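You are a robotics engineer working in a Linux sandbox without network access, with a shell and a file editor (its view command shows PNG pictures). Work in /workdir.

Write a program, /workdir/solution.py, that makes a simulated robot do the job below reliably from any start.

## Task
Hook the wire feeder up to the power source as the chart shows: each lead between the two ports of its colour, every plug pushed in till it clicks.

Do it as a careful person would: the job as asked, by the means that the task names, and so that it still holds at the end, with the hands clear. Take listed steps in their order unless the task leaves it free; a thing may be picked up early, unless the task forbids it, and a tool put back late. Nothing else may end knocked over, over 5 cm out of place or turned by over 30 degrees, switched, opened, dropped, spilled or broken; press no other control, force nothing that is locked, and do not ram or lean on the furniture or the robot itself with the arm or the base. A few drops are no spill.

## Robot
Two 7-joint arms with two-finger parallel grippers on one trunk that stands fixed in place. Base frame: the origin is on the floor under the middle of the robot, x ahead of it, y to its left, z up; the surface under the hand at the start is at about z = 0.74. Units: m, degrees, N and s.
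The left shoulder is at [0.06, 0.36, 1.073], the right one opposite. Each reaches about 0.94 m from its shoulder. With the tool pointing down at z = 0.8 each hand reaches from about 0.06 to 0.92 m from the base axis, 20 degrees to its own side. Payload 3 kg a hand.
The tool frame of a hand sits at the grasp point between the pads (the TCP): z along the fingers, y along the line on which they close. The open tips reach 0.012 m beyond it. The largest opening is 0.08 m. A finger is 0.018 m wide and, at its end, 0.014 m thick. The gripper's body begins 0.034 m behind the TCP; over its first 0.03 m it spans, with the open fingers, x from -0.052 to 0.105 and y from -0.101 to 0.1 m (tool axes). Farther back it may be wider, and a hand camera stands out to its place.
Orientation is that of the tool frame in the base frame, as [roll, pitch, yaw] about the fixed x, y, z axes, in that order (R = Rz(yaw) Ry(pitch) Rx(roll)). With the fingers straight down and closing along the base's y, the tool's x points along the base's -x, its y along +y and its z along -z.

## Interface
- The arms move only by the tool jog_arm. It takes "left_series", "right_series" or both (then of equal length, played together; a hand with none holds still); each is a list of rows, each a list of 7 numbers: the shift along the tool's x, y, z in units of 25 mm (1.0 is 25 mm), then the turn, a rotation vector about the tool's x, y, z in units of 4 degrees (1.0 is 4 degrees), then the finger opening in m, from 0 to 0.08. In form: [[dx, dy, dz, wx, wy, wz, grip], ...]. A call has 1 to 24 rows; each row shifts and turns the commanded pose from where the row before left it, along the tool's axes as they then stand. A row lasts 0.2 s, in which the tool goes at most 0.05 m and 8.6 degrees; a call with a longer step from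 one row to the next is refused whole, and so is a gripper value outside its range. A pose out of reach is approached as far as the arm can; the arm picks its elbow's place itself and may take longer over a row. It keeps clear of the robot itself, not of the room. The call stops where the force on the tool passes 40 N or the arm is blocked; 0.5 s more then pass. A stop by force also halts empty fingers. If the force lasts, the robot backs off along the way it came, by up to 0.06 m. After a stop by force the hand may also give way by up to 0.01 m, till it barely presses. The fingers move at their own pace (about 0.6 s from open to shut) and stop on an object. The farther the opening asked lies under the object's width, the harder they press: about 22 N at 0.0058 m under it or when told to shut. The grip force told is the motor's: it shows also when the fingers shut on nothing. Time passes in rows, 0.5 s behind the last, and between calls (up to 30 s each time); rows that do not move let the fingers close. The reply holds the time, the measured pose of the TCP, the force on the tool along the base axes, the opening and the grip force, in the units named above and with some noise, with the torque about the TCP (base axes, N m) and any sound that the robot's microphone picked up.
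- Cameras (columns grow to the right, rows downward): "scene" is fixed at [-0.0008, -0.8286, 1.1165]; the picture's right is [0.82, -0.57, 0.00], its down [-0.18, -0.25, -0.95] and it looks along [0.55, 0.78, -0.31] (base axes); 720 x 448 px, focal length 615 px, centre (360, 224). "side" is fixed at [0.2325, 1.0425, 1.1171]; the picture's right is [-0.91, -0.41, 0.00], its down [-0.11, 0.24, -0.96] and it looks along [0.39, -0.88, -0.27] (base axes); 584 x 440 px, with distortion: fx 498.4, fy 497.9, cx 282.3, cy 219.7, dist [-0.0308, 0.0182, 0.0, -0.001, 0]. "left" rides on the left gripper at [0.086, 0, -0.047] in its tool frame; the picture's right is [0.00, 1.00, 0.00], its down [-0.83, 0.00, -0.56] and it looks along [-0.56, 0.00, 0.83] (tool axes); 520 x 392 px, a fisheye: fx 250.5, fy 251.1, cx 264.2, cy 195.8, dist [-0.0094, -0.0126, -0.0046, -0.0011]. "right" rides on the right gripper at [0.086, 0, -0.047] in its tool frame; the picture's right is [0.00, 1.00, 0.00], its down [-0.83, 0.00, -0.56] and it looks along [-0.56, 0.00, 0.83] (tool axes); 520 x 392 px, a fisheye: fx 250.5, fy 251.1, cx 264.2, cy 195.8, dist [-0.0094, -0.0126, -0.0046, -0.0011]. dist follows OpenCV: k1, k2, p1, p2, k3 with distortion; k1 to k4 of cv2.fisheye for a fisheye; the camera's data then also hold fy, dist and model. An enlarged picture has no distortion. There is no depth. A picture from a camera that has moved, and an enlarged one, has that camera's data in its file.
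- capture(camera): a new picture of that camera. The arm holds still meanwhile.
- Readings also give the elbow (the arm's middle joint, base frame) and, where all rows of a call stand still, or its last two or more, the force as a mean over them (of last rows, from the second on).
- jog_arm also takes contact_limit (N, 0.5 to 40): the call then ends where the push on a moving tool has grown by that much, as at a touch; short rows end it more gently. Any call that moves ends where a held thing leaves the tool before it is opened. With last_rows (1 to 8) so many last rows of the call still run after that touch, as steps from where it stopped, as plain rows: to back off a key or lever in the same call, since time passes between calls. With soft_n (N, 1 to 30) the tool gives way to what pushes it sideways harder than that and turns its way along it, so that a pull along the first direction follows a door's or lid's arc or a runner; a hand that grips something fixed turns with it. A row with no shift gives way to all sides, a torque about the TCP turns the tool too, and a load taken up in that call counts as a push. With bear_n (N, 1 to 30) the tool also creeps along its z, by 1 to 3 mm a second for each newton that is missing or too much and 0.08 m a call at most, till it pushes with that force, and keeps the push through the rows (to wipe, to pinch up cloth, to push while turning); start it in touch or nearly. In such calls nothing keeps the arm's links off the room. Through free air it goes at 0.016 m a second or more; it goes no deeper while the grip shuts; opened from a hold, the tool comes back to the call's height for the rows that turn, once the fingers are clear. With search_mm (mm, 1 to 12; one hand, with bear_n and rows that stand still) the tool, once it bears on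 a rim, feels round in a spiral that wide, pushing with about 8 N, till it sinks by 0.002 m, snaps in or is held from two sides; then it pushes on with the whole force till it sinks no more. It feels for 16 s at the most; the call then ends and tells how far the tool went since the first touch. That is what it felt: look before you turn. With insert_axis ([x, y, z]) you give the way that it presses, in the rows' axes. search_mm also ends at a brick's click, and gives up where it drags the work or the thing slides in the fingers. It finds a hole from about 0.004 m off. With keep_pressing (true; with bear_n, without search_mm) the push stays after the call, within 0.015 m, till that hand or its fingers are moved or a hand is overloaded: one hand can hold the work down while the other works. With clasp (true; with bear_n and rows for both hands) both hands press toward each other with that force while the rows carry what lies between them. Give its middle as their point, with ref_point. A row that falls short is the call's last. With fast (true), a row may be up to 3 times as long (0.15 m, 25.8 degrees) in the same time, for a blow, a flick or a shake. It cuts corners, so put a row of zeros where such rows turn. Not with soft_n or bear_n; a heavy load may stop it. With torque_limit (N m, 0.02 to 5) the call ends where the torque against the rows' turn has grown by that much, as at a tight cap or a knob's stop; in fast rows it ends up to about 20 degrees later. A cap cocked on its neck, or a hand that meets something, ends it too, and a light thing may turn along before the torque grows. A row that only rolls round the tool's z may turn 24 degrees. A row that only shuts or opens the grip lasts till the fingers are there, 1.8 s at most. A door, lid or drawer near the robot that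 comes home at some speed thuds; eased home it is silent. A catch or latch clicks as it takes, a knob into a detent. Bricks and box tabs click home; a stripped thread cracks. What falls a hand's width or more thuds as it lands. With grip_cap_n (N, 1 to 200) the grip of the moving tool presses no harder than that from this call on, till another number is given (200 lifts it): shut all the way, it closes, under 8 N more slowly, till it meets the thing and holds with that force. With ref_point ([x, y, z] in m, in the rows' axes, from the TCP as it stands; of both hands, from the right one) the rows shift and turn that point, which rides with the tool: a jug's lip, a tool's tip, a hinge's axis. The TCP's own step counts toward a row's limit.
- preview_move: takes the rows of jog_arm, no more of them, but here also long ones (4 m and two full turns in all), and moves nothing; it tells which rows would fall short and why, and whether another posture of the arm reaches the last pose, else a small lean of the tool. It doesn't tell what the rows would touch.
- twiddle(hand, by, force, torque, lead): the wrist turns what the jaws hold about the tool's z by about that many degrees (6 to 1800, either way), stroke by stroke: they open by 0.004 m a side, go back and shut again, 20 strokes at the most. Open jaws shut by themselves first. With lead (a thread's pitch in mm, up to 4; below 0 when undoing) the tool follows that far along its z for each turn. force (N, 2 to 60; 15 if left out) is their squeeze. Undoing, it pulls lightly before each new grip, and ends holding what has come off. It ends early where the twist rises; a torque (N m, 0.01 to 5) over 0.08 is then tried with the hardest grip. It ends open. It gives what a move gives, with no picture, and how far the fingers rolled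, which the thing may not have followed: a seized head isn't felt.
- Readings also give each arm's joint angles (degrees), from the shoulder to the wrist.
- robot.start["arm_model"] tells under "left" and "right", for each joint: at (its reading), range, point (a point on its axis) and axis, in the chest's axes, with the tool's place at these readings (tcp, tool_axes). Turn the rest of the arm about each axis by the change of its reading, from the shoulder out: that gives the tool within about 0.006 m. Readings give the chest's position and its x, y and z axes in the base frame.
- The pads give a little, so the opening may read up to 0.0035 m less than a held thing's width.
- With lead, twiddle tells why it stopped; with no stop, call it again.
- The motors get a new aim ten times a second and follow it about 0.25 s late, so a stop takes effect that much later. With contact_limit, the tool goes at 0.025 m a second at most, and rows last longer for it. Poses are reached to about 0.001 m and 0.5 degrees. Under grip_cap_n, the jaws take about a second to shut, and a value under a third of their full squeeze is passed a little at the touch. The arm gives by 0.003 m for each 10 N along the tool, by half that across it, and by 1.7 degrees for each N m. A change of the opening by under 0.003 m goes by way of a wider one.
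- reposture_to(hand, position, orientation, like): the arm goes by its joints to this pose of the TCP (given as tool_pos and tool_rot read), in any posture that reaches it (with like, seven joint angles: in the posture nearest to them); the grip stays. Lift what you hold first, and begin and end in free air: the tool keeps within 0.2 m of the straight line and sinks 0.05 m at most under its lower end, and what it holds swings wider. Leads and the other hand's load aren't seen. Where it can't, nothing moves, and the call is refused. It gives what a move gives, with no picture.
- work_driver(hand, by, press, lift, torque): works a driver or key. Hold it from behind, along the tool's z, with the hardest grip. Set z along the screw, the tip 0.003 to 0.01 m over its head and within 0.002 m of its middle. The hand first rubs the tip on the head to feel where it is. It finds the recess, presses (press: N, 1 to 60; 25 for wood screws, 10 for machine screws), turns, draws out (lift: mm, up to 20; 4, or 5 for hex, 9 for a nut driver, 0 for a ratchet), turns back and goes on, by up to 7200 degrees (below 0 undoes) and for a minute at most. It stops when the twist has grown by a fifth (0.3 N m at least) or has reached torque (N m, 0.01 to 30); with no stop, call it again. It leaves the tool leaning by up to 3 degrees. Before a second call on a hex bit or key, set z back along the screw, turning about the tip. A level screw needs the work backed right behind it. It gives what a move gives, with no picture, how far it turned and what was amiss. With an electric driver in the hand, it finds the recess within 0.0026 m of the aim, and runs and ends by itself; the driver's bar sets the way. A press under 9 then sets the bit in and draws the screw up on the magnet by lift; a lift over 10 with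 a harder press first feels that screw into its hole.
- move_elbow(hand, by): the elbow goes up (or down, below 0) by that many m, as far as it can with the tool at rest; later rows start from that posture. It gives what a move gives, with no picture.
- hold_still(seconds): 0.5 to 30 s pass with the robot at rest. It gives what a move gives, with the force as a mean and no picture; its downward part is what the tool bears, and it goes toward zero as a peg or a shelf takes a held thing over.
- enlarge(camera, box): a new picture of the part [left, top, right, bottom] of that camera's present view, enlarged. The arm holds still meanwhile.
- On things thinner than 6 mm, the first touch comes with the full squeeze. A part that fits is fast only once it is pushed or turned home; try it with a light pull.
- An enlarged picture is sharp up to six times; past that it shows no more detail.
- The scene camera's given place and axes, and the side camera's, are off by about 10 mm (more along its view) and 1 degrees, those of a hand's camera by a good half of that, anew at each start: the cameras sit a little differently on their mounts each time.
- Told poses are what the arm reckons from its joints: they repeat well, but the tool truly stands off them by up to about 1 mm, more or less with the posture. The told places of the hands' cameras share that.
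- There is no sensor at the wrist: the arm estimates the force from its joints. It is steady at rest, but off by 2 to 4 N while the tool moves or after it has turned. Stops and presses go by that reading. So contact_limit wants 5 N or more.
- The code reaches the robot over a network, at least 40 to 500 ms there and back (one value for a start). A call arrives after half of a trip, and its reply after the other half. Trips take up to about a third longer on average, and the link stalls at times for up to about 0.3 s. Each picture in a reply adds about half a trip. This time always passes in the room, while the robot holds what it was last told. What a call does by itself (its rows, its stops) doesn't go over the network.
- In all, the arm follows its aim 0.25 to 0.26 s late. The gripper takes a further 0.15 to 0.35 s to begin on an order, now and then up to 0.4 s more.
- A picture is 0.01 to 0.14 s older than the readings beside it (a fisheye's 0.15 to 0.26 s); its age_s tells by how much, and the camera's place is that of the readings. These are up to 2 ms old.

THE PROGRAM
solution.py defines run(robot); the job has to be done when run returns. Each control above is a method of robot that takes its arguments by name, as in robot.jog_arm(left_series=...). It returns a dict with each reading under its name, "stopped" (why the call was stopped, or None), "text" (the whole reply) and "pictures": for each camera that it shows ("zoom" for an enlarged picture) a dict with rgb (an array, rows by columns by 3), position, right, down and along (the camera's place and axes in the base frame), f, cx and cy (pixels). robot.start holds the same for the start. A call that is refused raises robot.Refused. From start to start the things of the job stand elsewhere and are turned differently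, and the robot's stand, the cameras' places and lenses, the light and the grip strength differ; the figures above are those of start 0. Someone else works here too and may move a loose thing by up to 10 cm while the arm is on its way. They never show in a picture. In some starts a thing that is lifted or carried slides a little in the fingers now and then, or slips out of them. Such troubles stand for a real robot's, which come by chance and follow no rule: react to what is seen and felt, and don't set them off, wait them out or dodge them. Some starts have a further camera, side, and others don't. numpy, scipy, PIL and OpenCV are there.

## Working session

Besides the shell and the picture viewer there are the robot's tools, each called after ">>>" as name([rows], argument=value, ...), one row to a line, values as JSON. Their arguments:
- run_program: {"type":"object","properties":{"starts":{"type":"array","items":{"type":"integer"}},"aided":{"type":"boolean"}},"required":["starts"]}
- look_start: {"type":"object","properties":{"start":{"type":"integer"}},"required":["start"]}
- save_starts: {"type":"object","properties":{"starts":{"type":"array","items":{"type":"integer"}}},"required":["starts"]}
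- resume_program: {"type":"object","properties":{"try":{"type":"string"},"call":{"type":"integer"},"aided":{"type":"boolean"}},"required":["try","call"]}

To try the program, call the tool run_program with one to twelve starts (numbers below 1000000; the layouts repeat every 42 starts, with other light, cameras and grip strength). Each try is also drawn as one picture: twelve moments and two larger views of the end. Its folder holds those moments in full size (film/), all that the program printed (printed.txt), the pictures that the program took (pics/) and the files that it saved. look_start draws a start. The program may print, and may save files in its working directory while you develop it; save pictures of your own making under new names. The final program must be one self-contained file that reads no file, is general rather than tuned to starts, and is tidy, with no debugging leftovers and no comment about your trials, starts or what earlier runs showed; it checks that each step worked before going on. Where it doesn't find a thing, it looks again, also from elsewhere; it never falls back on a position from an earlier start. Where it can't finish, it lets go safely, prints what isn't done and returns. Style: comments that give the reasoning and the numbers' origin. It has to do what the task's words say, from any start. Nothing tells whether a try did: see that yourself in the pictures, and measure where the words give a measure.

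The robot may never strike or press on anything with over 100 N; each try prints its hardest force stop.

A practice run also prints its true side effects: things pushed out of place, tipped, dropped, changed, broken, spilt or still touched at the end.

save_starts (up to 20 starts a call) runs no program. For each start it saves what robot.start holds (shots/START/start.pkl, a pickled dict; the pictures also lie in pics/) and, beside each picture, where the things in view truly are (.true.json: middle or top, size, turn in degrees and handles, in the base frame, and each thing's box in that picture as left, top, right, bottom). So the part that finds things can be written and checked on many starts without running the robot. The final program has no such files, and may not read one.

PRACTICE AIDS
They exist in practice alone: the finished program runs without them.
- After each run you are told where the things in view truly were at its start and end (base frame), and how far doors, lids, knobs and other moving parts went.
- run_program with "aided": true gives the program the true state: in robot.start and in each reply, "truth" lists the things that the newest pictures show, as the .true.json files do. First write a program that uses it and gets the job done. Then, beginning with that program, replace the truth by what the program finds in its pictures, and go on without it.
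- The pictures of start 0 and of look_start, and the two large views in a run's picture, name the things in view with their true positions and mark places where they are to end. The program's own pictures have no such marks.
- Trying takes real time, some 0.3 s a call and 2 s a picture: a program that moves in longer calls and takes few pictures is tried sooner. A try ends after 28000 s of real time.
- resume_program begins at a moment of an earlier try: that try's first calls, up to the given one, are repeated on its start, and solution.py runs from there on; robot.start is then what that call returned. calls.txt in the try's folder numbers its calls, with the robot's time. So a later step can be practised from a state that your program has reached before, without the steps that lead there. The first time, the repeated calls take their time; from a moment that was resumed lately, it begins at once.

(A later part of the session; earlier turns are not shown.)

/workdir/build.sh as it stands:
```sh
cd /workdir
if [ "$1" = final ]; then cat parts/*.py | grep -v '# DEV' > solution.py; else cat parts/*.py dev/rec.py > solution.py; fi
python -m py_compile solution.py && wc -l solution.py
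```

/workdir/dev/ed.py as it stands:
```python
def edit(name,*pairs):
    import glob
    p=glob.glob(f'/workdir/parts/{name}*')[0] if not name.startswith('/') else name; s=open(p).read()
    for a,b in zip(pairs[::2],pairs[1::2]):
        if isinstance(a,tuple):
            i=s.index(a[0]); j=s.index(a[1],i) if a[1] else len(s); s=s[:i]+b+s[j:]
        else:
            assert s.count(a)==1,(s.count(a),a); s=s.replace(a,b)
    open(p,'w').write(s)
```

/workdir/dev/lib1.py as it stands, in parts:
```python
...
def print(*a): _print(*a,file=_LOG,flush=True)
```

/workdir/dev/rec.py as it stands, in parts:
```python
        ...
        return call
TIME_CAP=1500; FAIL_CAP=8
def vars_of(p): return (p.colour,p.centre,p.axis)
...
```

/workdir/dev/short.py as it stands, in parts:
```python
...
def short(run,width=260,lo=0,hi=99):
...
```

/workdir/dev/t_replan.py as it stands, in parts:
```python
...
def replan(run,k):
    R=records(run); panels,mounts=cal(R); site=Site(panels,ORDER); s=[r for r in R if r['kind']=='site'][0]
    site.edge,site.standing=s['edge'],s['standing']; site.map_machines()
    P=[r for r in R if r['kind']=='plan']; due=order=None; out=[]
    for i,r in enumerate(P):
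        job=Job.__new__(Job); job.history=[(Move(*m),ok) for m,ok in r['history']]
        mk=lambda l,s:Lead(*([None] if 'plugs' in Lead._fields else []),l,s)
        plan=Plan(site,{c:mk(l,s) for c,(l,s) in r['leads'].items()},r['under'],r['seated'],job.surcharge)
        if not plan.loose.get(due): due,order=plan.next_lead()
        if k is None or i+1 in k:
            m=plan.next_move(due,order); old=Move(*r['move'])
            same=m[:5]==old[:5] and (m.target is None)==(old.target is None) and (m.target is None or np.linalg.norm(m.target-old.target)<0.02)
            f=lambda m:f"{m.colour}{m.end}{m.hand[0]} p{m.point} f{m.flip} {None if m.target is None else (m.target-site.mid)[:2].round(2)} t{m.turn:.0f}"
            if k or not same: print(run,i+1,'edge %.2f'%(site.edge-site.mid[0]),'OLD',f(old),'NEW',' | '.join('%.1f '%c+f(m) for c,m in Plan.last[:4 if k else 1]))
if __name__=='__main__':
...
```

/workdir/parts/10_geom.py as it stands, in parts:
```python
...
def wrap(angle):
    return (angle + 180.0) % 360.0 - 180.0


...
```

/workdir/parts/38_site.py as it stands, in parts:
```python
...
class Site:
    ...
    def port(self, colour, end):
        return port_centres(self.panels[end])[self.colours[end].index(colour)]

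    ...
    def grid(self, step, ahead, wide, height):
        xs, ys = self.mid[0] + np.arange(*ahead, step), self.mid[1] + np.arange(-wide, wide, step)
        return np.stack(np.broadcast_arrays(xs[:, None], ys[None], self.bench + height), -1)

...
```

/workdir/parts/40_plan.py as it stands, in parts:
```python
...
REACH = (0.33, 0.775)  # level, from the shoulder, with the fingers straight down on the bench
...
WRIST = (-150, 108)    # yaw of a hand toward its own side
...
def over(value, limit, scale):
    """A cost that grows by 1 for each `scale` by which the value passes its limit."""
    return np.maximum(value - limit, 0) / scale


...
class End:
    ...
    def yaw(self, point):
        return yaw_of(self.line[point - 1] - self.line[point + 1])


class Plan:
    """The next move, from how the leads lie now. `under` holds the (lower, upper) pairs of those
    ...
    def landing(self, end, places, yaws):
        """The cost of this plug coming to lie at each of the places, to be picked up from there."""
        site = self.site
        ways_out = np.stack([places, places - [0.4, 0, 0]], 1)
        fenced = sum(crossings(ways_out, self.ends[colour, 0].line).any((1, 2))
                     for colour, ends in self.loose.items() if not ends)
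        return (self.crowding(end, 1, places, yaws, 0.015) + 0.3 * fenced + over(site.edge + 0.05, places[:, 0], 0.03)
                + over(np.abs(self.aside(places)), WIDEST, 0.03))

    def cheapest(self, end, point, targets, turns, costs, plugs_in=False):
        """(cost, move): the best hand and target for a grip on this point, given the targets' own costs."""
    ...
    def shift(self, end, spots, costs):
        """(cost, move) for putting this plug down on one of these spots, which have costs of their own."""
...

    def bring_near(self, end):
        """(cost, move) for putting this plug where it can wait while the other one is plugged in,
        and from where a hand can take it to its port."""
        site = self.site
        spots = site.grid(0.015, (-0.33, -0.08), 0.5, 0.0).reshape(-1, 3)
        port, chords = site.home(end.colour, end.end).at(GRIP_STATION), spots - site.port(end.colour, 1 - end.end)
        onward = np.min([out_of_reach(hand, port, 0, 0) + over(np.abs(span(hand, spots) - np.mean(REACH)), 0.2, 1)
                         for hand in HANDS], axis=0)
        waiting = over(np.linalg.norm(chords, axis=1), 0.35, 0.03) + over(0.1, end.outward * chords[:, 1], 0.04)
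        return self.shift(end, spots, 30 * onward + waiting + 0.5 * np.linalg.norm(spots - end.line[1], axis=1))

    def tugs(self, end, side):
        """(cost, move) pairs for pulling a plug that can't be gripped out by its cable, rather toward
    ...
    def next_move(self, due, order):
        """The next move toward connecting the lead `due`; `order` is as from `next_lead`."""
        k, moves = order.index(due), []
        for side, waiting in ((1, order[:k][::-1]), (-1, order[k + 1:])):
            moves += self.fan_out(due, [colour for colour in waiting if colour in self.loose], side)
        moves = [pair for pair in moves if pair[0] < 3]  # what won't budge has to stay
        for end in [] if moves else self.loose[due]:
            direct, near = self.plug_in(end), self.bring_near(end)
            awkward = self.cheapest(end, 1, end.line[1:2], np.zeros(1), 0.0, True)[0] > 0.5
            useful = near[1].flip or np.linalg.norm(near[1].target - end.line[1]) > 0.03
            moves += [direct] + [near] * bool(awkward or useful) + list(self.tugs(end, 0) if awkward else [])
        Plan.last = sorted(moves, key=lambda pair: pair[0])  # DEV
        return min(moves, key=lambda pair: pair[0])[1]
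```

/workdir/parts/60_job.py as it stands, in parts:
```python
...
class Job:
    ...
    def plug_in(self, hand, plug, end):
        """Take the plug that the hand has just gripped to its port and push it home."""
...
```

```bash
cd /workdir/dev; python short.py 016_start3 | sed -E 's/ e\([^)]*\)//g'; RES=0.003 python show_plan.py 016_start3:1:20
```

```text
== 016_start3
 g-0.7 POP g-1.1 POP
  I 0.57/0.7/0.7 0.35/0.0/2.2 0.73/1.0/0.9 0.77/1.0/0.6 0.75/1.0/0.6 0.54/0.8/1.0 0.61/0.9/1.4 0.36/0.0/1.6 0.34/0.2/-4.1 0.74/1.0/1.2
1|30 U1~r 0.7  L0.77 g-0.9 ok
2|47 U1~r 0.7  L0.77 g-0.9 ok
3|66 U1~r 0.7  L0.77 g-0.9 ok
4|83 U1~r 0.7  L0.77 g-0.9 ok
5|102 U1~r 1.1  L0.78 g-0.9 ok
6|119 U1~r 1.5  L0.78 g-0.9 ok
7|138 U1~r 1.9  L0.77 g-1.3 ok
8|155 U1~r 2.3  L0.78 g-0.9 ok
9|174 U1~r 2.7  L0.77 g-0.9 ok
10|191 U1~r 3.1  L0.77 g-0.9 ok
11|210 U1~r 3.5  L0.77 g-0.9 ok
12|227 U1~r 3.9  L0.78 g-0.9 ok
13|252 U1r 3.6 [grey:0.59,blue:0.58] REACH < ? 254 right hand would fall short: row 1, 2 (row 1: the arm would meet the robot's body; short by 0.122 m and 3.0 degrees; another posture of the arm> FAIL
14|265 U1r 4.0 [grey:0.57,blue:0.58] REACH < ? 267 right hand would fall short: row 1, 2 (row 1: the arm would meet the robot's body; short by 0.117 m and 3.0 degrees; another posture of the arm> FAIL
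15|272 U1~r 4.2  L0.77 g-0.9 ok
16|289 U1~r 4.7  L0.77 g-0.9 ok
17|312 U1r 4.0 [grey:0.58] L0.80 g-0.9 r1.2 r0.8 H0.66/1.0(0,0,0 y-0 p0) P14/14! ok
18|351 N1t3r 2.2 [grey:0.52] g-2.0 ok
19|370 N1r 0.2 [grey:0.55] L0.74 g-0.7 r1.3 r0.8 H0.62/1.0(0,-0,1 y-0 p1) P12/18! ok
20|407 G0t7r 2.5 [grey:0.55] g-0.7 ok
21|420 G0l 1.2  L0.40/p0.7 err[-5.7, -5.0, 3.5, 0.0, 5.0] FAIL
22|430 G0l 1.7  L0.36/p0.5 err[-5.0, -4.7, 2.2, 1.0, 8.0] FAIL
23|440 G0~l 1.9  L0.37/p0.6 err[-5.4, -5.6, 1.3, 2.0, 8.0] FAIL
24|450 G0t6r 2.0  g-1.0 ok
25|465 G0t4r 1.0  B2 g-0.7 ok
26|479 G0l 0.5  L0.53 g-1.1 r1.2 r0.9 H0.44/1.0(0,1,-0 y0 p0) P8/15! ok
  I 0.57/0.8/0.9 0.62/0.9/1.0 0.73/1.0/0.7 0.77/1.0/1.0 0.75/1.0/0.8 0.55/0.9/1.7 0.60/0.9/1.3 0.72/1.0/1.0 0.76/1.0/0.1 0.74/1.0/0.9
```

View /tmp/a.png

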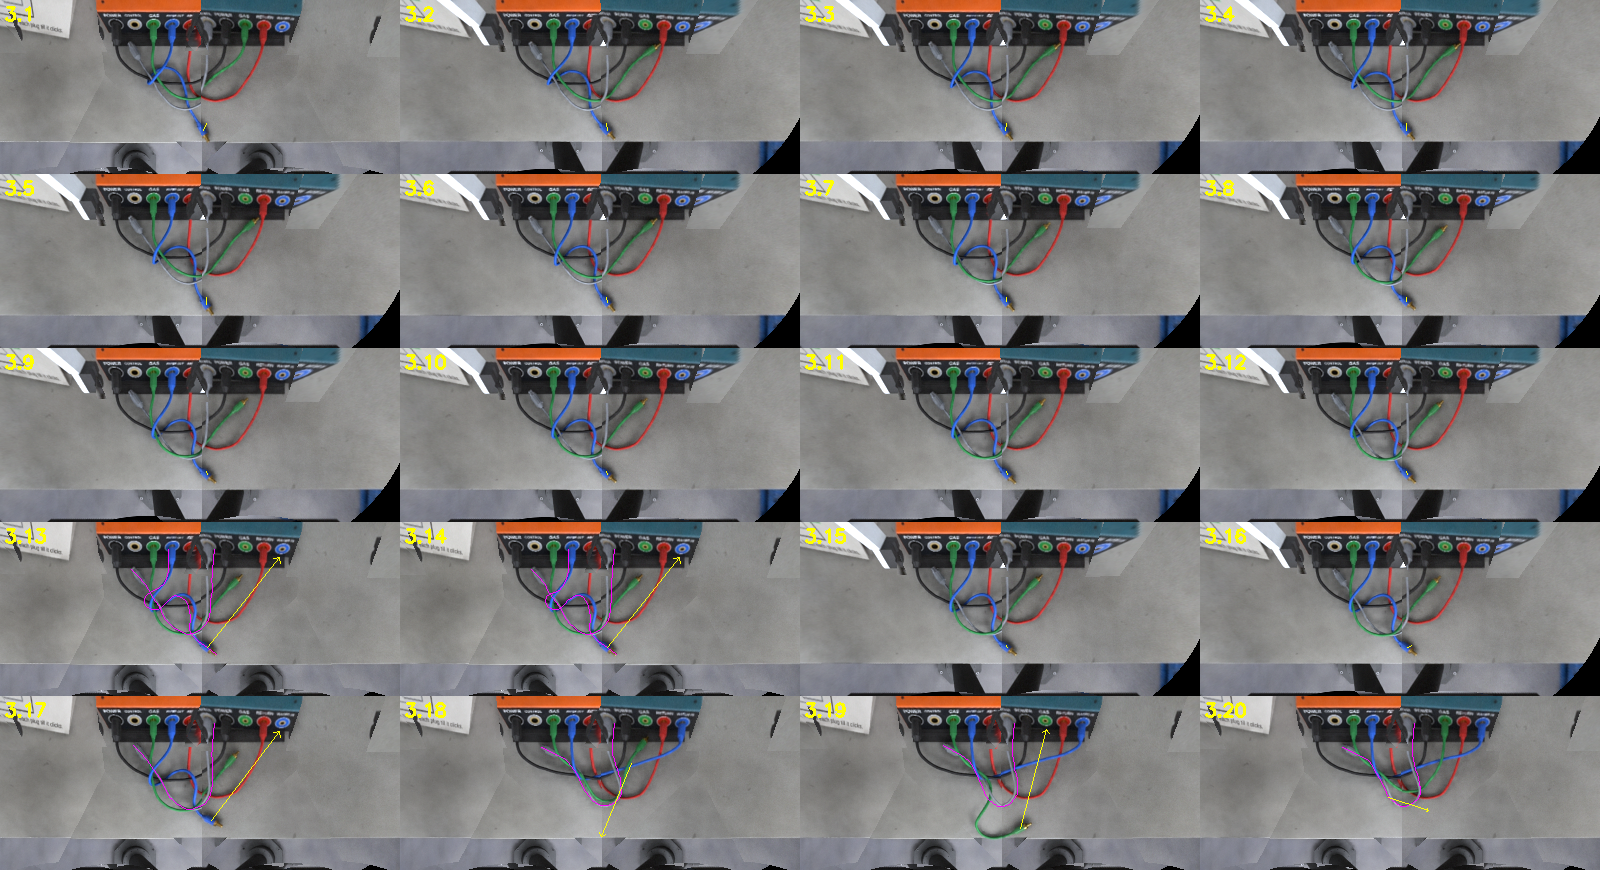

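```bash
cd /workdir/dev; python - <<'E'
from ed import edit
edit('40',
('    def bring_near','        site = self.site\n        spots = site.grid(0.015'),'''    def bring_near(self, end, least):
        """(cost, move) for putting this plug, at least so far from where it lies, where it can wait
        while the other one is plugged in, and from where a hand can take it to its port."""
''',
"        return self.shift(end, spots, 30 * onward + waiting + 0.5 * np.linalg.norm(spots - end.line[1], axis=1))",
"        ways = np.linalg.norm(spots - end.line[1], axis=1)\n        return self.shift(end, spots, 30 * onward + waiting + 0.5 * ways + over(least, ways, 0.03))",
('            direct, near = self.plug_in','        Plan.last'),'''            awkward = self.cheapest(end, 1, end.line[1:2], np.zeros(1), 0.0, True)[0] > 0.5
            # Merely turned on the spot, a plug springs back to how it lay.
            near = self.bring_near(end, 0.09 if awkward or abs(end.yaw(1)) > WRIST[1] else 0.0)
            moves += [self.plug_in(end), *(self.tugs(end, 0) if awkward else [])]
            if np.linalg.norm(near[1].target - end.line[1]) > 0.03:
                moves.append(near)
''')
E
python t_replan.py 016_start3:1:5 011_start{0,1,3,7,8,9,12,15,16,18} | cut -c1-200
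```

```text
016_start3 1 edge -0.32 OLD blue1r p1 f180 [-0.27 -0.02] t54 NEW 0.7 blue1r p1 f180 [-0.25 -0.09] t64 | 4.9 blue1l p1 f0 None t147
016_start3 5 edge -0.32 OLD blue1r p1 f180 [-0.27 -0.02] t54 NEW 1.1 blue1r p1 f180 [-0.27 -0.11] t60 | 4.9 blue1l p1 f0 None t147
011_start0 8 edge -0.32 OLD green0r p3 f0 [-0.23 -0.52] t5 NEW 0.9 green0r p4 f0 [-0.25 -0.55] t10
011_start0 9 edge -0.32 OLD green0r p4 f0 [-0.23 -0.52] t5 NEW 1.0 green0r p4 f0 [-0.29 -0.49] t-26
011_start0 10 edge -0.32 OLD green0r p5 f0 [-0.24 -0.55] t12 NEW 1.4 green0r p5 f0 [-0.24 -0.58] t14
011_start1 5 edge -0.33 OLD red1l p4 f0 [-0.22 -0.23] t47 NEW 1.1 red1l p4 f0 [-0.28 -0.08] t-20
011_start1 6 edge -0.33 OLD red1l p3 f0 [-0.19 -0.19] t45 NEW 1.0 red1r p3 f0 [-0.19 -0.19] t45
011_start1 7 edge -0.33 OLD red1l p5 f0 [-0.25 -0.24] t49 NEW 1.1 red1l p5 f0 [-0.31 -0.09] t-11
011_start1 8 edge -0.33 OLD red1l p6 f0 [-0.34 -0.15] t21 NEW 1.5 red1r p4 f0 [-0.22 -0.23] t47
011_start3 19 edge -0.32 OLD blue1l p1 f0 None t147 NEW 0.7 blue1r p1 f180 [-0.27 -0.09] t60
011_start3 20 edge -0.32 OLD blue1r p1 f180 [-0.24 -0.02] t-70 NEW 0.9 blue1r p1 f180 [-0.27 -0.09] t-70
011_start16 5 edge -0.34 OLD grey0r p3 f0 [-0.19 -0.15] t16 NEW 0.9 grey0r p3 f0 [-0.16 -0.12] t29
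011_start16 14 edge -0.34 OLD blue1r p6 f0 [-0.29  0.33] t-14 NEW 1.3 blue1l p6 f0 [-0.23  0.39] t-32
011_start16 15 edge -0.34 OLD blue1r p7 f0 [-0.32  0.36] t6 NEW 1.7 blue1l p6 f0 [-0.23  0.39] t-30
011_start16 16 edge -0.34 OLD blue1r p6 f0 [-0.28  0.33] t-12 NEW 1.7 blue1l p6 f0 [-0.22  0.39] t-30
011_start16 17 edge -0.34 OLD blue1r p8 f0 [-0.31  0.35] t37 NEW 2.2 blue1l p4 f0 [-0.17  0.42] t-60
011_start16 18 edge -0.34 OLD blue1l p4 f0 [-0.11  0.41] t-74 NEW 1.8 blue1l p4 f0 [-0.17  0.41] t-60
011_start18 10 edge -0.32 OLD black0l p3 f0 [-0.19  0.41] t-27 NEW 0.9 black0l p3 f0 [-0.22  0.44] t-21
```

```bash
cd /workdir/dev; python - <<'E'
from ed import edit
edit('40',"np.clip(turns, -70, 70) if flip","np.clip(wrap(turns), -70, 70) if flip")
E
sed -i 's/^TIME_CAP=1500; FAIL_CAP=8/TIME_CAP=1900; FAIL_CAP=12/' rec.py; cd ..; bash build.sh
```

```text
1477 solution.py
```

>>> run_program(starts=[44,46,47,48,52,53,55,56,59,61,45,58], aided=true)

```text
start 44: the program ran to its end; ended at 795 s after 565 calls; force stops 0; side effects: none; picture: runs/017_start44/film.png
truly, at the start (base frame, m): blue water hose middle [0.45, 0.25, 0.745]; blue plug middle [0.566, 0.343, 0.749], turned -76.0 degrees; blue plug middle [0.595, 0.222, 0.749], turned -76.0 degrees; black welding cable middle [0.437, 0.019, 0.748]; black plug middle [0.576, 0.062, 0.752], turned -94.0 degrees; black plug middle [0.564, -0.061, 0.752], turned -100.0 degrees; red water hose middle [0.444, -0.058, 0.745]; red plug middle [0.579, 0.004, 0.749], turned -92.0 degrees; red plug middle [0.578, -0.121, 0.749], turned -89.0 degrees; grey control lead middle [0.395, -0.269, 0.745]; grey plug middle [0.506, -0.175, 0.751], turned -75.0 degrees; grey plug middle [0.539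, -0.295, 0.751], turned -75.0 degrees; green gas hose middle [0.426, -0.478, 0.745]; green plug middle [0.551, -0.401, 0.749], turned -83.0 degrees; green plug middle [0.566, -0.524, 0.749], turned -83.0 degrees; wire feeder middle [0.896, -0.228, 0.866], turned -93.0 degrees
truly, at the end (base frame, m): blue water hose middle [0.569, -0.146, 0.769]; blue plug middle [0.665, 0.02, 0.784], turned -90.0 degrees; blue plug middle [0.681, -0.313, 0.784], turned -94.0 degrees; black welding cable middle [0.574, 0.001, 0.766]; black plug middle [0.661, 0.166, 0.784], turned -89.0 degrees; black plug middle [0.685, -0.166, 0.784], turned -94.0 degrees; red water hose middle [0.553, -0.149, 0.758]; red plug middle [0.665, -0.029, 0.784], turned -90.0 degrees; red plug middle [0.684, -0.265, 0.784], turned -93.0 degrees; grey control lead middle [0.554, -0.004, 0.764]; grey plug middle [0.661, 0.118, 0.784], turned -90.0 degrees; grey plug middle [0.688, -0.117, 0.784], turned -94.0 degrees; green gas hose middle [0.559, -0.076, 0.768]; green plug middle [0.664, 0.069, 0.784], turned -90.0 degrees; green plug middle [0.686, -0.215, 0.784], turned -94.0 degrees
All ten plugs have clicked into the ports of their colours.

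start 46: the program ran to its end; ended at 1246 s after 708 calls; force stops 0; side effects: none; picture: runs/017_start46/film.png
truly, at the start (base frame, m): blue water hose middle [0.51, 0.324, 0.745]; blue plug middle [0.64, 0.395, 0.749], turned -86.0 degrees; blue plug middle [0.648, 0.271, 0.749], turned -86.0 degrees; black welding cable middle [0.411, 0.055, 0.747]; black plug middle [0.56, 0.064, 0.752], turned -114.0 degrees; black plug middle [0.496, -0.08, 0.753], turned -126.0 degrees; red water hose middle [0.471, -0.088, 0.745]; red plug middle [0.607, -0.034, 0.749], turned -98.0 degrees; red plug middle [0.602, -0.159, 0.749], turned -91.0 degrees; grey control lead middle [0.407, -0.289, 0.745]; grey plug middle [0.505, -0.182, 0.751], turned -67.0 degrees; grey plug middle [0.553, -0.296, 0.751], turned -67.0 degrees; green gas hose middle [0.547, -0.422, 0.745]; green plug middle [0.69, -0.386, 0.749], turned -101.0 degrees; green plug middle [0.667, -0.507, 0.749], turned -101.0 degrees; power source middle [0.882, 0.079, 0.886], turned -90.0 degrees
truly, at the end (base frame, m): blue water hose middle [0.565, -0.137, 0.772]; blue plug middle [0.673, 0.029, 0.784], turned -90.0 degrees; blue plug middle [0.664, -0.307, 0.784], turned -90.0 degrees; black welding cable middle [0.568, 0.009, 0.765]; black plug middle [0.668, 0.176, 0.784], turned -89.0 degrees; black plug middle [0.661, -0.16, 0.784], turned -91.0 degrees; red water hose middle [0.547, -0.137, 0.758]; red plug middle [0.673, -0.02, 0.784], turned -90.0 degrees; red plug middle [0.665, -0.258, 0.784], turned -90.0 degrees; grey control lead middle [0.545, 0.008, 0.763]; grey plug middle [0.668, 0.127, 0.784], turned -90.0 degrees; grey plug middle [0.661, -0.111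, 0.784], turned -90.0 degrees; green gas hose middle [0.553, -0.067, 0.769]; green plug middle [0.671, 0.078, 0.784], turned -90.0 degrees; green plug middle [0.664, -0.209, 0.784], turned -90.0 degrees
All ten plugs have clicked into the ports of their colours.

start 47: the program ran to its end; ended at 1009 s after 689 calls; force stops 2, the hardest at 40 N; side effects: none; picture: runs/017_start47/film.png
truly, at the start (base frame, m): blue water hose middle [0.406, 0.173, 0.745]; blue plug middle [0.542, 0.231, 0.749], turned -92.0 degrees; blue plug middle [0.538, 0.107, 0.749], turned -92.0 degrees; black welding cable middle [0.345, 0.085, 0.748]; black plug middle [0.473, 0.161, 0.752], turned -85.0 degrees; black plug middle [0.484, 0.037, 0.752], turned -85.0 degrees; red water hose middle [0.417, -0.078, 0.747]; red plug middle [0.551, -0.009, 0.749], turned -84.0 degrees; red plug middle [0.551, -0.132, 0.749], turned -86.0 degrees; grey control lead middle [0.411, -0.186, 0.745]; grey plug middle [0.556, -0.201, 0.751], turned -121.0 degrees; grey plug middle [0.492, -0.307, 0.751], turned -121.0 degrees; green gas hose middle [0.389, -0.394, 0.745]; green plug middle [0.536, -0.4, 0.749], turned -117.0 degrees; green plug middle [0.479, -0.51, 0.749], turned -117.0 degrees; power source middle [0.839, 0.085, 0.886], turned -87.0 degrees
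truly, at the end (base frame, m): blue water hose middle [0.568, -0.118, 0.78]; blue plug middle [0.631, 0.025, 0.784], turned -86.0 degrees; blue plug middle [0.645, -0.306, 0.784], turned 86.0 degrees; black welding cable middle [0.547, -0.011, 0.773]; black plug middle [0.62, 0.171, 0.784], turned -85.0 degrees; black plug middle [0.646, -0.159, 0.783], turned -92.0 degrees; red water hose middle [0.519, -0.143, 0.757]; red plug middle [0.634, -0.023, 0.784], turned -87.0 degrees; red plug middle [0.647, -0.258, 0.784], turned -92.0 degrees; grey control lead middle [0.541, -0.036, 0.769]; grey plug middle [0.623, 0.123, 0.784], turned -86.0 degrees; grey plug middle [0.648, -0.111, 0.784], turned -91.0 degrees; green gas hose middle [0.521, -0.074, 0.784]; green plug middle [0.628, 0.075, 0.784], turned -87.0 degrees; green plug middle [0.648, -0.209, 0.784], turned -92.0 degrees; hook-up chart middle [0.73, 0.412, 0.847], turned -103.0 degrees
All ten plugs have clicked into the ports of their colours.

start 48: the program ran to its end; ended at 816 s after 546 calls; force stops 0; side effects: none; picture: runs/017_start48/film.png
truly, at the start (base frame, m): blue water hose middle [0.468, 0.27, 0.745]; blue plug middle [0.615, 0.253, 0.749], turned -121.0 degrees; blue plug middle [0.551, 0.147, 0.749], turned -121.0 degrees; black welding cable middle [0.479, -0.025, 0.746]; black plug middle [0.596, 0.065, 0.752], turned -77.0 degrees; black plug middle [0.623, -0.056, 0.752], turned -77.0 degrees; red water hose middle [0.5, -0.161, 0.745]; red plug middle [0.643, -0.123, 0.749], turned -100.0 degrees; red plug middle [0.621, -0.245, 0.749], turned -100.0 degrees; grey control lead middle [0.491, -0.347, 0.745]; grey plug middle [0.624, -0.289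, 0.751], turned -92.0 degrees; grey plug middle [0.62, -0.413, 0.751], turned -92.0 degrees; green gas hose middle [0.507, -0.483, 0.745]; green plug middle [0.653, -0.468, 0.749], turned -109.0 degrees; green plug middle [0.612, -0.585, 0.749], turned -109.0 degrees; power source middle [0.928, -0.006, 0.886], turned -83.0 degrees
truly, at the end (base frame, m): blue water hose middle [0.613, -0.245, 0.771]; blue plug middle [0.726, -0.081, 0.784], turned -83.0 degrees; blue plug middle [0.715, -0.407, 0.784], turned -90.0 degrees; black welding cable middle [0.605, -0.102, 0.763]; black plug middle [0.704, 0.065, 0.784], turned -83.0 degrees; black plug middle [0.711, -0.26, 0.784], turned -90.0 degrees; red water hose middle [0.6, -0.245, 0.759]; red plug middle [0.732, -0.129, 0.784], turned -83.0 degrees; red plug middle [0.715, -0.358, 0.784], turned -90.0 degrees; grey control lead middle [0.589, -0.103, 0.763]; grey plug middle [0.71, 0.016, 0.784], turned -83.0 degrees; grey plug middle [0.711, -0.211, 0.784], turned -90.0 degrees; green gas hose middle [0.599, -0.176, 0.769]; green plug middle [0.719, -0.032, 0.784], turned -83.0 degrees; green plug middle [0.714, -0.309, 0.784], turned -90.0 degrees
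All ten plugs have clicked into the ports of their colours.

start 52: the program ran to its end; ended at 888 s after 587 calls; force stops 0; side effects: none; picture: runs/017_start52/film.png
truly, at the start (base frame, m): blue water hose middle [0.482, 0.279, 0.745]; blue plug middle [0.579, 0.384, 0.749], turned -65.0 degrees; blue plug middle [0.635, 0.273, 0.749], turned -70.0 degrees; black welding cable middle [0.422, 0.139, 0.746]; black plug middle [0.573, 0.146, 0.752], turned -109.0 degrees; black plug middle [0.522, 0.034, 0.752], turned -114.0 degrees; red water hose middle [0.476, -0.07, 0.745]; red plug middle [0.61, -0.008, 0.749], turned -90.0 degrees; red plug middle [0.61, -0.132, 0.749], turned -90.0 degrees; grey control lead middle [0.414, -0.217, 0.745]; grey plug middle [0.554, -0.178, 0.751], turned -100.0 degrees; grey plug middle [0.533, -0.301, 0.751], turned -100.0 degrees; green gas hose middle [0.399, -0.475, 0.745]; green plug middle [0.519, -0.389, 0.749], turned -79.0 degrees; green plug middle [0.542, -0.511, 0.749], turned -79.0 degrees; power source middle [0.861, 0.078, 0.886], turned -87.0 degrees
truly, at the end (base frame, m): blue water hose middle [0.545, -0.143, 0.77]; blue plug middle [0.653, 0.02, 0.784], turned -87.0 degrees; blue plug middle [0.65, -0.308, 0.784], turned -93.0 degrees; black welding cable middle [0.546, 0.002, 0.764]; black plug middle [0.643, 0.166, 0.784], turned -87.0 degrees; black plug middle [0.653, -0.161, 0.784], turned -93.0 degrees; red water hose middle [0.531, -0.143, 0.758]; red plug middle [0.656, -0.029, 0.784], turned -87.0 degrees; red plug middle [0.652, -0.259, 0.784], turned -93.0 degrees; grey control lead middle [0.528, -0.001, 0.763]; grey plug middle [0.645, 0.117, 0.784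], turned -87.0 degrees; grey plug middle [0.655, -0.112, 0.784], turned -93.0 degrees; green gas hose middle [0.535, -0.073, 0.768]; green plug middle [0.65, 0.069, 0.784], turned -87.0 degrees; green plug middle [0.653, -0.211, 0.784], turned -92.0 degrees
All ten plugs have clicked into the ports of their colours.

start 53: the program ran to its end; ended at 929 s after 598 calls; force stops 0; side effects: none; picture: runs/017_start53/film.png
truly, at the start (base frame, m): blue water hose middle [0.315, 0.336, 0.745]; blue plug middle [0.462, 0.35, 0.749], turned -109.0 degrees; blue plug middle [0.422, 0.233, 0.749], turned -109.0 degrees; black welding cable middle [0.31, 0.116, 0.746]; black plug middle [0.452, 0.157, 0.752], turned -98.0 degrees; black plug middle [0.434, 0.035, 0.752], turned -98.0 degrees; red water hose middle [0.376, -0.069, 0.746]; red plug middle [0.51, -0.008, 0.749], turned -90.0 degrees; red plug middle [0.51, -0.132, 0.749], turned -90.0 degrees; grey control lead middle [0.302, -0.107, 0.745]; grey plug middle [0.432, -0.047, 0.751], turned -93.0 degrees; grey plug middle [0.434, -0.172, 0.751], turned -87.0 degrees; green gas hose middle [0.534, -0.527, 0.745]; green plug middle [0.602, -0.396, 0.749], turned -52.0 degrees; green plug middle [0.678, -0.494, 0.749], turned -52.0 degrees; power source middle [0.791, 0.08, 0.886], turned -88.0 degrees
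truly, at the end (base frame, m): blue water hose middle [0.468, -0.14, 0.772]; blue plug middle [0.583, 0.023, 0.784], turned -88.0 degrees; blue plug middle [0.565, -0.307, 0.784], turned -90.0 degrees; black welding cable middle [0.468, 0.005, 0.764]; black plug middle [0.573, 0.169, 0.784], turned -88.0 degrees; black plug middle [0.561, -0.16, 0.784], turned -91.0 degrees; red water hose middle [0.452, -0.14, 0.759]; red plug middle [0.585, -0.026, 0.784], turned -88.0 degrees; red plug middle [0.565, -0.258, 0.784], turned -90.0 degrees; grey control lead middle [0.447, 0.005, 0.763]; grey plug middle [0.575, 0.12, 0.784], turned -87.0 degrees; grey plug middle [0.561, -0.111, 0.784], turned -90.0 degrees; green gas hose middle [0.455, -0.07, 0.769]; green plug middle [0.58, 0.071, 0.784], turned -87.0 degrees; green plug middle [0.564, -0.209, 0.784], turned -90.0 degrees; hook-up chart middle [0.682, 0.462, 0.847], turned -86.0 degrees
All ten plugs have clicked into the ports of their colours.

start 55: the program ran to its end; ended at 1035 s after 635 calls; force stops 0; side effects: none; picture: runs/017_start55/film.png
truly, at the start (base frame, m): blue water hose middle [0.372, 0.318, 0.745]; blue plug middle [0.481, 0.417, 0.749], turned -73.0 degrees; blue plug middle [0.519, 0.299, 0.749], turned -73.0 degrees; black welding cable middle [0.345, 0.066, 0.748]; black plug middle [0.481, 0.124, 0.752], turned -92.0 degrees; black plug middle [0.478, 0.0, 0.752], turned -91.0 degrees; red water hose middle [0.352, -0.024, 0.745]; red plug middle [0.479, 0.044, 0.749], turned -86.0 degrees; red plug middle [0.494, -0.078, 0.749], turned -90.0 degrees; grey control lead middle [0.323, -0.156, 0.745]; grey plug middle [0.466, -0.132, 0.751],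 turned -100.0 degrees; grey plug middle [0.434, -0.251, 0.751], turned -107.0 degrees; green gas hose middle [0.447, -0.343, 0.745]; green plug middle [0.593, -0.357, 0.749], turned -120.0 degrees; green plug middle [0.53, -0.464, 0.749], turned -120.0 degrees; power source middle [0.786, 0.123, 0.886], turned -89.0 degrees
truly, at the end (base frame, m): blue water hose middle [0.465, -0.091, 0.771]; blue plug middle [0.576, 0.07, 0.784], turned -89.0 degrees; blue plug middle [0.565, -0.257, 0.784], turned -90.0 degrees; black welding cable middle [0.465, 0.055, 0.764]; black plug middle [0.57, 0.217, 0.784], turned -89.0 degrees; black plug middle [0.561, -0.11, 0.784], turned -91.0 degrees; red water hose middle [0.449, -0.092, 0.758]; red plug middle [0.578, 0.021, 0.784], turned -89.0 degrees; red plug middle [0.565, -0.208, 0.784], turned -90.0 degrees; grey control lead middle [0.445, 0.053, 0.763]; grey plug middle [0.57, 0.168, 0.784], turned -88.0 degrees; grey plug middle [0.561, -0.061, 0.784], turned -90.0 degrees; green gas hose middle [0.453, -0.02, 0.769]; green plug middle [0.575, 0.119, 0.784], turned -89.0 degrees; green plug middle [0.564, -0.159, 0.784], turned -90.0 degrees; hook-up chart middle [0.689, 0.47, 0.847], turned -85.0 degrees
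All ten plugs have clicked into the ports of their colours.

start 56: the program ran to its end; ended at 1095 s after 623 calls; force stops 0; side effects: none; picture: runs/017_start56/film.png
truly, at the start (base frame, m): blue water hose middle [0.429, 0.4, 0.745]; blue plug middle [0.57, 0.446, 0.749], turned -96.0 degrees; blue plug middle [0.556, 0.323, 0.749], turned -96.0 degrees; black welding cable middle [0.377, 0.145, 0.745]; black plug middle [0.522, 0.168, 0.752], turned -106.0 degrees; black plug middle [0.489, 0.049, 0.753], turned -106.0 degrees; red water hose middle [0.449, 0.019, 0.745]; red plug middle [0.569, 0.106, 0.749], turned -79.0 degrees; red plug middle [0.593, -0.016, 0.749], turned -79.0 degrees; grey control lead middle [0.395, -0.14, 0.744]; grey plug middle [0.525, -0.075, 0.751], turned -89.0 degrees; grey plug middle [0.527, -0.199, 0.751], turned -89.0 degrees; green gas hose middle [0.381, -0.215, 0.746]; green plug middle [0.514, -0.153, 0.749], turned -90.0 degrees; green plug middle [0.514, -0.277, 0.749], turned -90.0 degrees; hook-up chart middle [0.755, 0.536, 0.847], turned -87.0 degrees
truly, at the end (base frame, m): blue water hose middle [0.567, -0.044, 0.768]; blue plug middle [0.66, 0.122, 0.784], turned -87.0 degrees; blue plug middle [0.687, -0.206, 0.784], turned -94.0 degrees; black welding cable middle [0.57, 0.102, 0.766]; black plug middle [0.65, 0.268, 0.784], turned -87.0 degrees; black plug middle [0.692, -0.059, 0.784], turned -94.0 degrees; red water hose middle [0.554, -0.047, 0.757]; red plug middle [0.662, 0.073, 0.784], turned -88.0 degrees; red plug middle [0.69, -0.158, 0.784], turned -94.0 degrees; grey control lead middle [0.553, 0.095, 0.764]; grey plug middle [0.652, 0.219, 0.784],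 turned -87.0 degrees; grey plug middle [0.696, -0.011, 0.784], turned -94.0 degrees; green gas hose middle [0.558, 0.023, 0.768]; green plug middle [0.657, 0.171, 0.784], turned -88.0 degrees; green plug middle [0.692, -0.109, 0.784], turned -94.0 degrees
All ten plugs have clicked into the ports of their colours.

start 59: the program ran to its end; ended at 811 s after 576 calls; force stops 0; side effects: none; picture: runs/017_start59/film.png
truly, at the start (base frame, m): blue water hose middle [0.328, 0.308, 0.744]; blue plug middle [0.474, 0.328, 0.749], turned -107.0 degrees; blue plug middle [0.438, 0.209, 0.749], turned -107.0 degrees; black welding cable middle [0.322, -0.043, 0.745]; black plug middle [0.441, 0.046, 0.752], turned -77.0 degrees; black plug middle [0.466, -0.075, 0.753], turned -79.0 degrees; red water hose middle [0.426, -0.056, 0.745]; red plug middle [0.561, 0.005, 0.749], turned -91.0 degrees; red plug middle [0.56, -0.119, 0.749], turned -91.0 degrees; grey control lead middle [0.378, -0.296, 0.745]; grey plug middle [0.474, -0.186, 0.751], turned -66.0 degrees; grey plug middle [0.524, -0.3, 0.751], turned -66.0 degrees; green gas hose middle [0.417, -0.524, 0.745]; green plug middle [0.488, -0.395, 0.749], turned -54.0 degrees; green plug middle [0.562, -0.495, 0.749], turned -54.0 degrees; power source middle [0.834, 0.093, 0.886], turned -85.0 degrees
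truly, at the end (base frame, m): blue water hose middle [0.512, -0.134, 0.771]; blue plug middle [0.629, 0.026, 0.784], turned -85.0 degrees; blue plug middle [0.611, -0.3, 0.784], turned -94.0 degrees; black welding cable middle [0.512, 0.008, 0.763]; black plug middle [0.612, 0.171, 0.784], turned -84.0 degrees; black plug middle [0.617, -0.153, 0.784], turned -94.0 degrees; red water hose middle [0.5, -0.134, 0.758]; red plug middle [0.634, -0.023, 0.784], turned -85.0 degrees; red plug middle [0.615, -0.251, 0.784], turned -94.0 degrees; grey control lead middle [0.496, 0.006, 0.763]; grey plug middle [0.616, 0.123, 0.784], turned -85.0 degrees; grey plug middle [0.62, -0.104, 0.784], turned -94.0 degrees; green gas hose middle [0.502, -0.065, 0.769]; green plug middle [0.624, 0.074, 0.784], turned -85.0 degrees; green plug middle [0.617, -0.202, 0.784], turned -94.0 degrees
All ten plugs have clicked into the ports of their colours.

start 61: the program ran to its end; ended at 1115 s after 666 calls; force stops 0; side effects: none; picture: runs/017_start61/film.png
truly, at the start (base frame, m): blue water hose middle [0.38, 0.191, 0.744]; blue plug middle [0.497, 0.288, 0.749], turned -74.0 degrees; blue plug middle [0.52, 0.172, 0.75], turned -72.0 degrees; black welding cable middle [0.392, 0.115, 0.746]; black plug middle [0.538, 0.095, 0.752], turned -122.0 degrees; black plug middle [0.472, -0.01, 0.752], turned -122.0 degrees; red water hose middle [0.45, -0.102, 0.746]; red plug middle [0.589, -0.048, 0.749], turned -94.0 degrees; red plug middle [0.579, -0.172, 0.749], turned -94.0 degrees; grey control lead middle [0.411, -0.196, 0.746]; grey plug middle [0.534, -0.116, 0.751], turned -82.0 degrees; grey plug middle [0.549, -0.239, 0.751], turned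 -82.0 degrees; green gas hose middle [0.425, -0.309, 0.747]; green plug middle [0.571, -0.322, 0.749], turned -118.0 degrees; green plug middle [0.51, -0.43, 0.749], turned -120.0 degrees
truly, at the end (base frame, m): blue water hose middle [0.579, -0.174, 0.774]; blue plug middle [0.665, -0.03, 0.784], turned 90.0 degrees; blue plug middle [0.671, -0.36, 0.784], turned 91.0 degrees; black welding cable middle [0.568, -0.052, 0.766]; black plug middle [0.661, 0.116, 0.784], turned -89.0 degrees; black plug middle [0.667, -0.213, 0.784], turned -90.0 degrees; red water hose middle [0.546, -0.2, 0.758]; red plug middle [0.665, -0.079, 0.784], turned -90.0 degrees; red plug middle [0.671, -0.311, 0.784], turned -90.0 degrees; grey control lead middle [0.544, -0.05, 0.764]; grey plug middle [0.661, 0.068, 0.784], turned -90.0 degrees; grey plug middle [0.667, -0.164, 0.784], turned -90.0 degrees; green gas hose middle [0.551, -0.126, 0.774]; green plug middle [0.664, 0.019, 0.784], turned -90.0 degrees; green plug middle [0.67, -0.262, 0.784], turned -90.0 degrees
All ten plugs have clicked into the ports of their colours.

start 45: the program ran to its end; ended at 787 s after 532 calls; force stops 0; side effects: none; picture: runs/017_start45/film.png
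truly, at the start (base frame, m): blue water hose middle [0.313, 0.227, 0.741]; blue plug middle [0.454, 0.268, 0.749], turned -98.0 degrees; blue plug middle [0.436, 0.145, 0.749], turned -98.0 degrees; black welding cable middle [0.321, 0.135, 0.745]; black plug middle [0.449, 0.211, 0.752], turned -83.0 degrees; black plug middle [0.46, 0.088, 0.752], turned -85.0 degrees; red water hose middle [0.415, -0.009, 0.745]; red plug middle [0.549, 0.055, 0.749], turned -89.0 degrees; red plug middle [0.55, -0.069, 0.749], turned -89.0 degrees; grey control lead middle [0.428, -0.215, 0.745]; grey plug middle [0.556, -0.144, 0.751], turned -86.0 degrees; grey plug middle [0.563, -0.269, 0.751], turned -84.0 degrees; green gas hose middle [0.489, -0.34, 0.746]; green plug middle [0.634, -0.358, 0.749], turned -121.0 degrees; green plug middle [0.569, -0.464, 0.749], turned -122.0 degrees; wire feeder middle [0.824, -0.175, 0.866], turned -93.0 degrees
truly, at the end (base frame, m): blue water hose middle [0.532, -0.062, 0.78]; blue plug middle [0.615, 0.07, 0.784], turned 90.0 degrees; blue plug middle [0.609, -0.26, 0.784], turned 85.0 degrees; black welding cable middle [0.518, 0.041, 0.772]; black plug middle [0.611, 0.216, 0.784], turned -88.0 degrees; black plug middle [0.614, -0.113, 0.784], turned -94.0 degrees; red water hose middle [0.49, -0.087, 0.759]; red plug middle [0.615, 0.021, 0.784], turned -90.0 degrees; red plug middle [0.612, -0.211, 0.784], turned -94.0 degrees; grey control lead middle [0.508, 0.018, 0.771]; grey plug middle [0.611, 0.168, 0.784], turned -89.0 degrees; grey plug middle [0.617, -0.064, 0.784], turned -93.0 degrees; green gas hose middle [0.508, -0.022, 0.763]; green plug middle [0.614, -0.162, 0.784], turned -93.0 degrees; green plug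 middle [0.614, 0.119, 0.784], turned -90.0 degrees
All ten plugs have clicked into the ports of their colours.

start 58: the program ran to its end; ended at 1004 s after 635 calls; force stops 0; side effects: none; picture: runs/017_start58/film.png
truly, at the start (base frame, m): blue water hose middle [0.419, 0.372, 0.745]; blue plug middle [0.515, 0.486, 0.749], turned -65.0 degrees; blue plug middle [0.567, 0.373, 0.749], turned -65.0 degrees; black welding cable middle [0.299, 0.189, 0.746]; black plug middle [0.423, 0.269, 0.752], turned -82.0 degrees; black plug middle [0.44, 0.146, 0.752], turned -82.0 degrees; red water hose middle [0.313, 0.019, 0.747]; red plug middle [0.438, 0.097, 0.749], turned -85.0 degrees; red plug middle [0.455, -0.026, 0.749], turned -84.0 degrees; grey control lead middle [0.248, 0.016, 0.745]; grey plug middle [0.391, 0.042, 0.751], turned -103.0 degrees; grey plug middle [0.36, -0.078, 0.751], turned -105.0 degrees; green gas hose middle [0.356, -0.419, 0.745]; green plug middle [0.456, -0.311, 0.749], turned -68.0 degrees; green plug middle [0.503, -0.425, 0.749], turned -68.0 degrees; wire feeder middle [0.733, -0.112, 0.866], turned -91.0 degrees
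truly, at the end (base frame, m): blue water hose middle [0.426, -0.038, 0.773]; blue plug middle [0.54, 0.126, 0.784], turned -87.0 degrees; blue plug middle [0.522, -0.207, 0.784], turned -91.0 degrees; black welding cable middle [0.426, 0.106, 0.763]; black plug middle [0.528, 0.273, 0.784], turned -86.0 degrees; black plug middle [0.519, -0.06, 0.784], turned -91.0 degrees; red water hose middle [0.41, -0.04, 0.759]; red plug middle [0.542, 0.077, 0.784], turned -87.0 degrees; red plug middle [0.522, -0.158, 0.784], turned -91.0 degrees; grey control lead middle [0.405, 0.106, 0.762]; grey plug middle [0.531, 0.224, 0.784], turned -87.0 degrees; grey plug middle [0.519, -0.011, 0.784], turned -91.0 degrees; green gas hose middle [0.413, 0.033, 0.77]; green plug middle [0.536, 0.175, 0.784], turned -87.0 degrees; green plug middle [0.522, -0.109, 0.784], turned -90.0 degrees; hook-up chart middle [0.652, 0.573, 0.847], turned -91.0 degrees
All ten plugs have clicked into the ports of their colours.
```

```bash
cd /workdir/dev; cat > odd.py <<'E'
import sys,re,glob
from short import short
for d in sorted(glob.glob(f'/workdir/runs/{sys.argv[1]}_*')):
    run=d.split('/')[-1]; L=short(run,400); print('==',run,len(L))
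    for l in L:
        l=re.sub(r' e\([^)]*\)','',l); a,*b=l.split('\n'); w=a.split()
        if re.search('FAIL|FORCE|POP|miss|REACH|BLOCK|AGAIN|REFUSED',a) or float(w[2])>2.2: print(a[:190])
        if b and ' g' in b[0]: print(b[0][:190])
E
python odd.py 017
```

```text
== 017_start44 20
== 017_start45 19
== 017_start46 28
4|89 N0t3r 0.9  g-6.4 FAIL
9|178 R1r 0.1  L0.79 g-1.1 SLIP FAIL
11|231 R1r 0.5  L0.78 g-1.1 THUD SLIP FAIL
20|468 G0l 0.1  L0.50 g-1.2 SLIP FAIL
== 017_start47 27
14|378 U1~l 0.8  L0.79 err[-1.0, -0.2, 0.1, 173.0, -0.0] B25 FAIL
15|394 U1~l 1.2  L0.79 err[-0.9, -0.5, 0.2, 173.0, -1.0] FORCE B25 FAIL
16|410 U1~l 2.4  L0.79 err[-0.7, -0.4, 0.1, 173.0, -0.0] FORCE B26 FAIL
17|428 U1~l 4.8  L0.79 err[-0.9, -0.4, 0.4, 173.0, -1.0] B24 FAIL
18|444 U0l 7.3  L0.79 g-1.1 SLIP FAIL
19|462 U0l 7.7  L0.81 g-1.1 r1.7 r0.9 H0.68/1.0(-0,1,-0 y-0 p1) P14/16! ok
20|497 U1r 1.1  L0.78 B29 FAIL
21|513 U1r 1.5  L0.78 B27 FAIL
== 017_start48 19
 REACH
  I 0.53/0.9/-0.2 g-0.6 P0/25 0.59/0.9/0.8 0.73/1.0/0.8 0.77/1.0/0.7 0.75/1.0/0.9 0.56/0.8/0.4 0.59/0.9/0.6 0.72/1.0/0.3 0.78/1.0/0.6 0.75/1.0/0.9
== 017_start52 21
 AGAIN 0.91 0.75 [-0.001  -0.0001  0.     -0.6731]
15|409 U1r 0.1  L0.80 g-1.0 SLIP FAIL
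  I 0.51/0.9/0.8 g-0.6 P0/26 0.56/0.9/-0.4 0.72/1.0/1.1 0.76/1.0/0.4 0.73/1.0/-0.1 0.58/0.9/0.7 0.62/0.9/0.6 0.75/1.0/0.7 0.78/1.0/0.4 0.76/1.0/0.7
== 017_start53 20
  I 0.53/0.9/0.3 g-0.3 P0/26 0.62/0.9/0.8 0.75/1.0/0.3 0.78/1.0/0.9 0.76/1.0/0.9 0.57/0.9/0.7 0.59/0.9/0.8 0.74/1.0/-0.0 0.78/1.0/0.7 0.76/1.0/1.0
== 017_start55 22
  I 0.51/0.8/0.2 g-0.4 P0/26 0.60/0.9/1.0 0.72/1.0/0.9 0.75/1.0/0.7 0.74/1.0/0.5 0.59/0.9/0.9 0.60/0.9/0.8 0.75/1.0/0.8 0.79/1.0/0.4 0.75/1.0/0.5
== 017_start56 23
3|69 K0~l 0.6  L0.66 g-0.4 THUD SLIP FAIL
== 017_start58 23
8|187 R0l 0.1  L0.79 g-1.3 THUD SLIP FAIL
22|582 N1r 0.0  L0.75 g-0.9 SLIP FAIL
== 017_start59 21
== 017_start61 25
```

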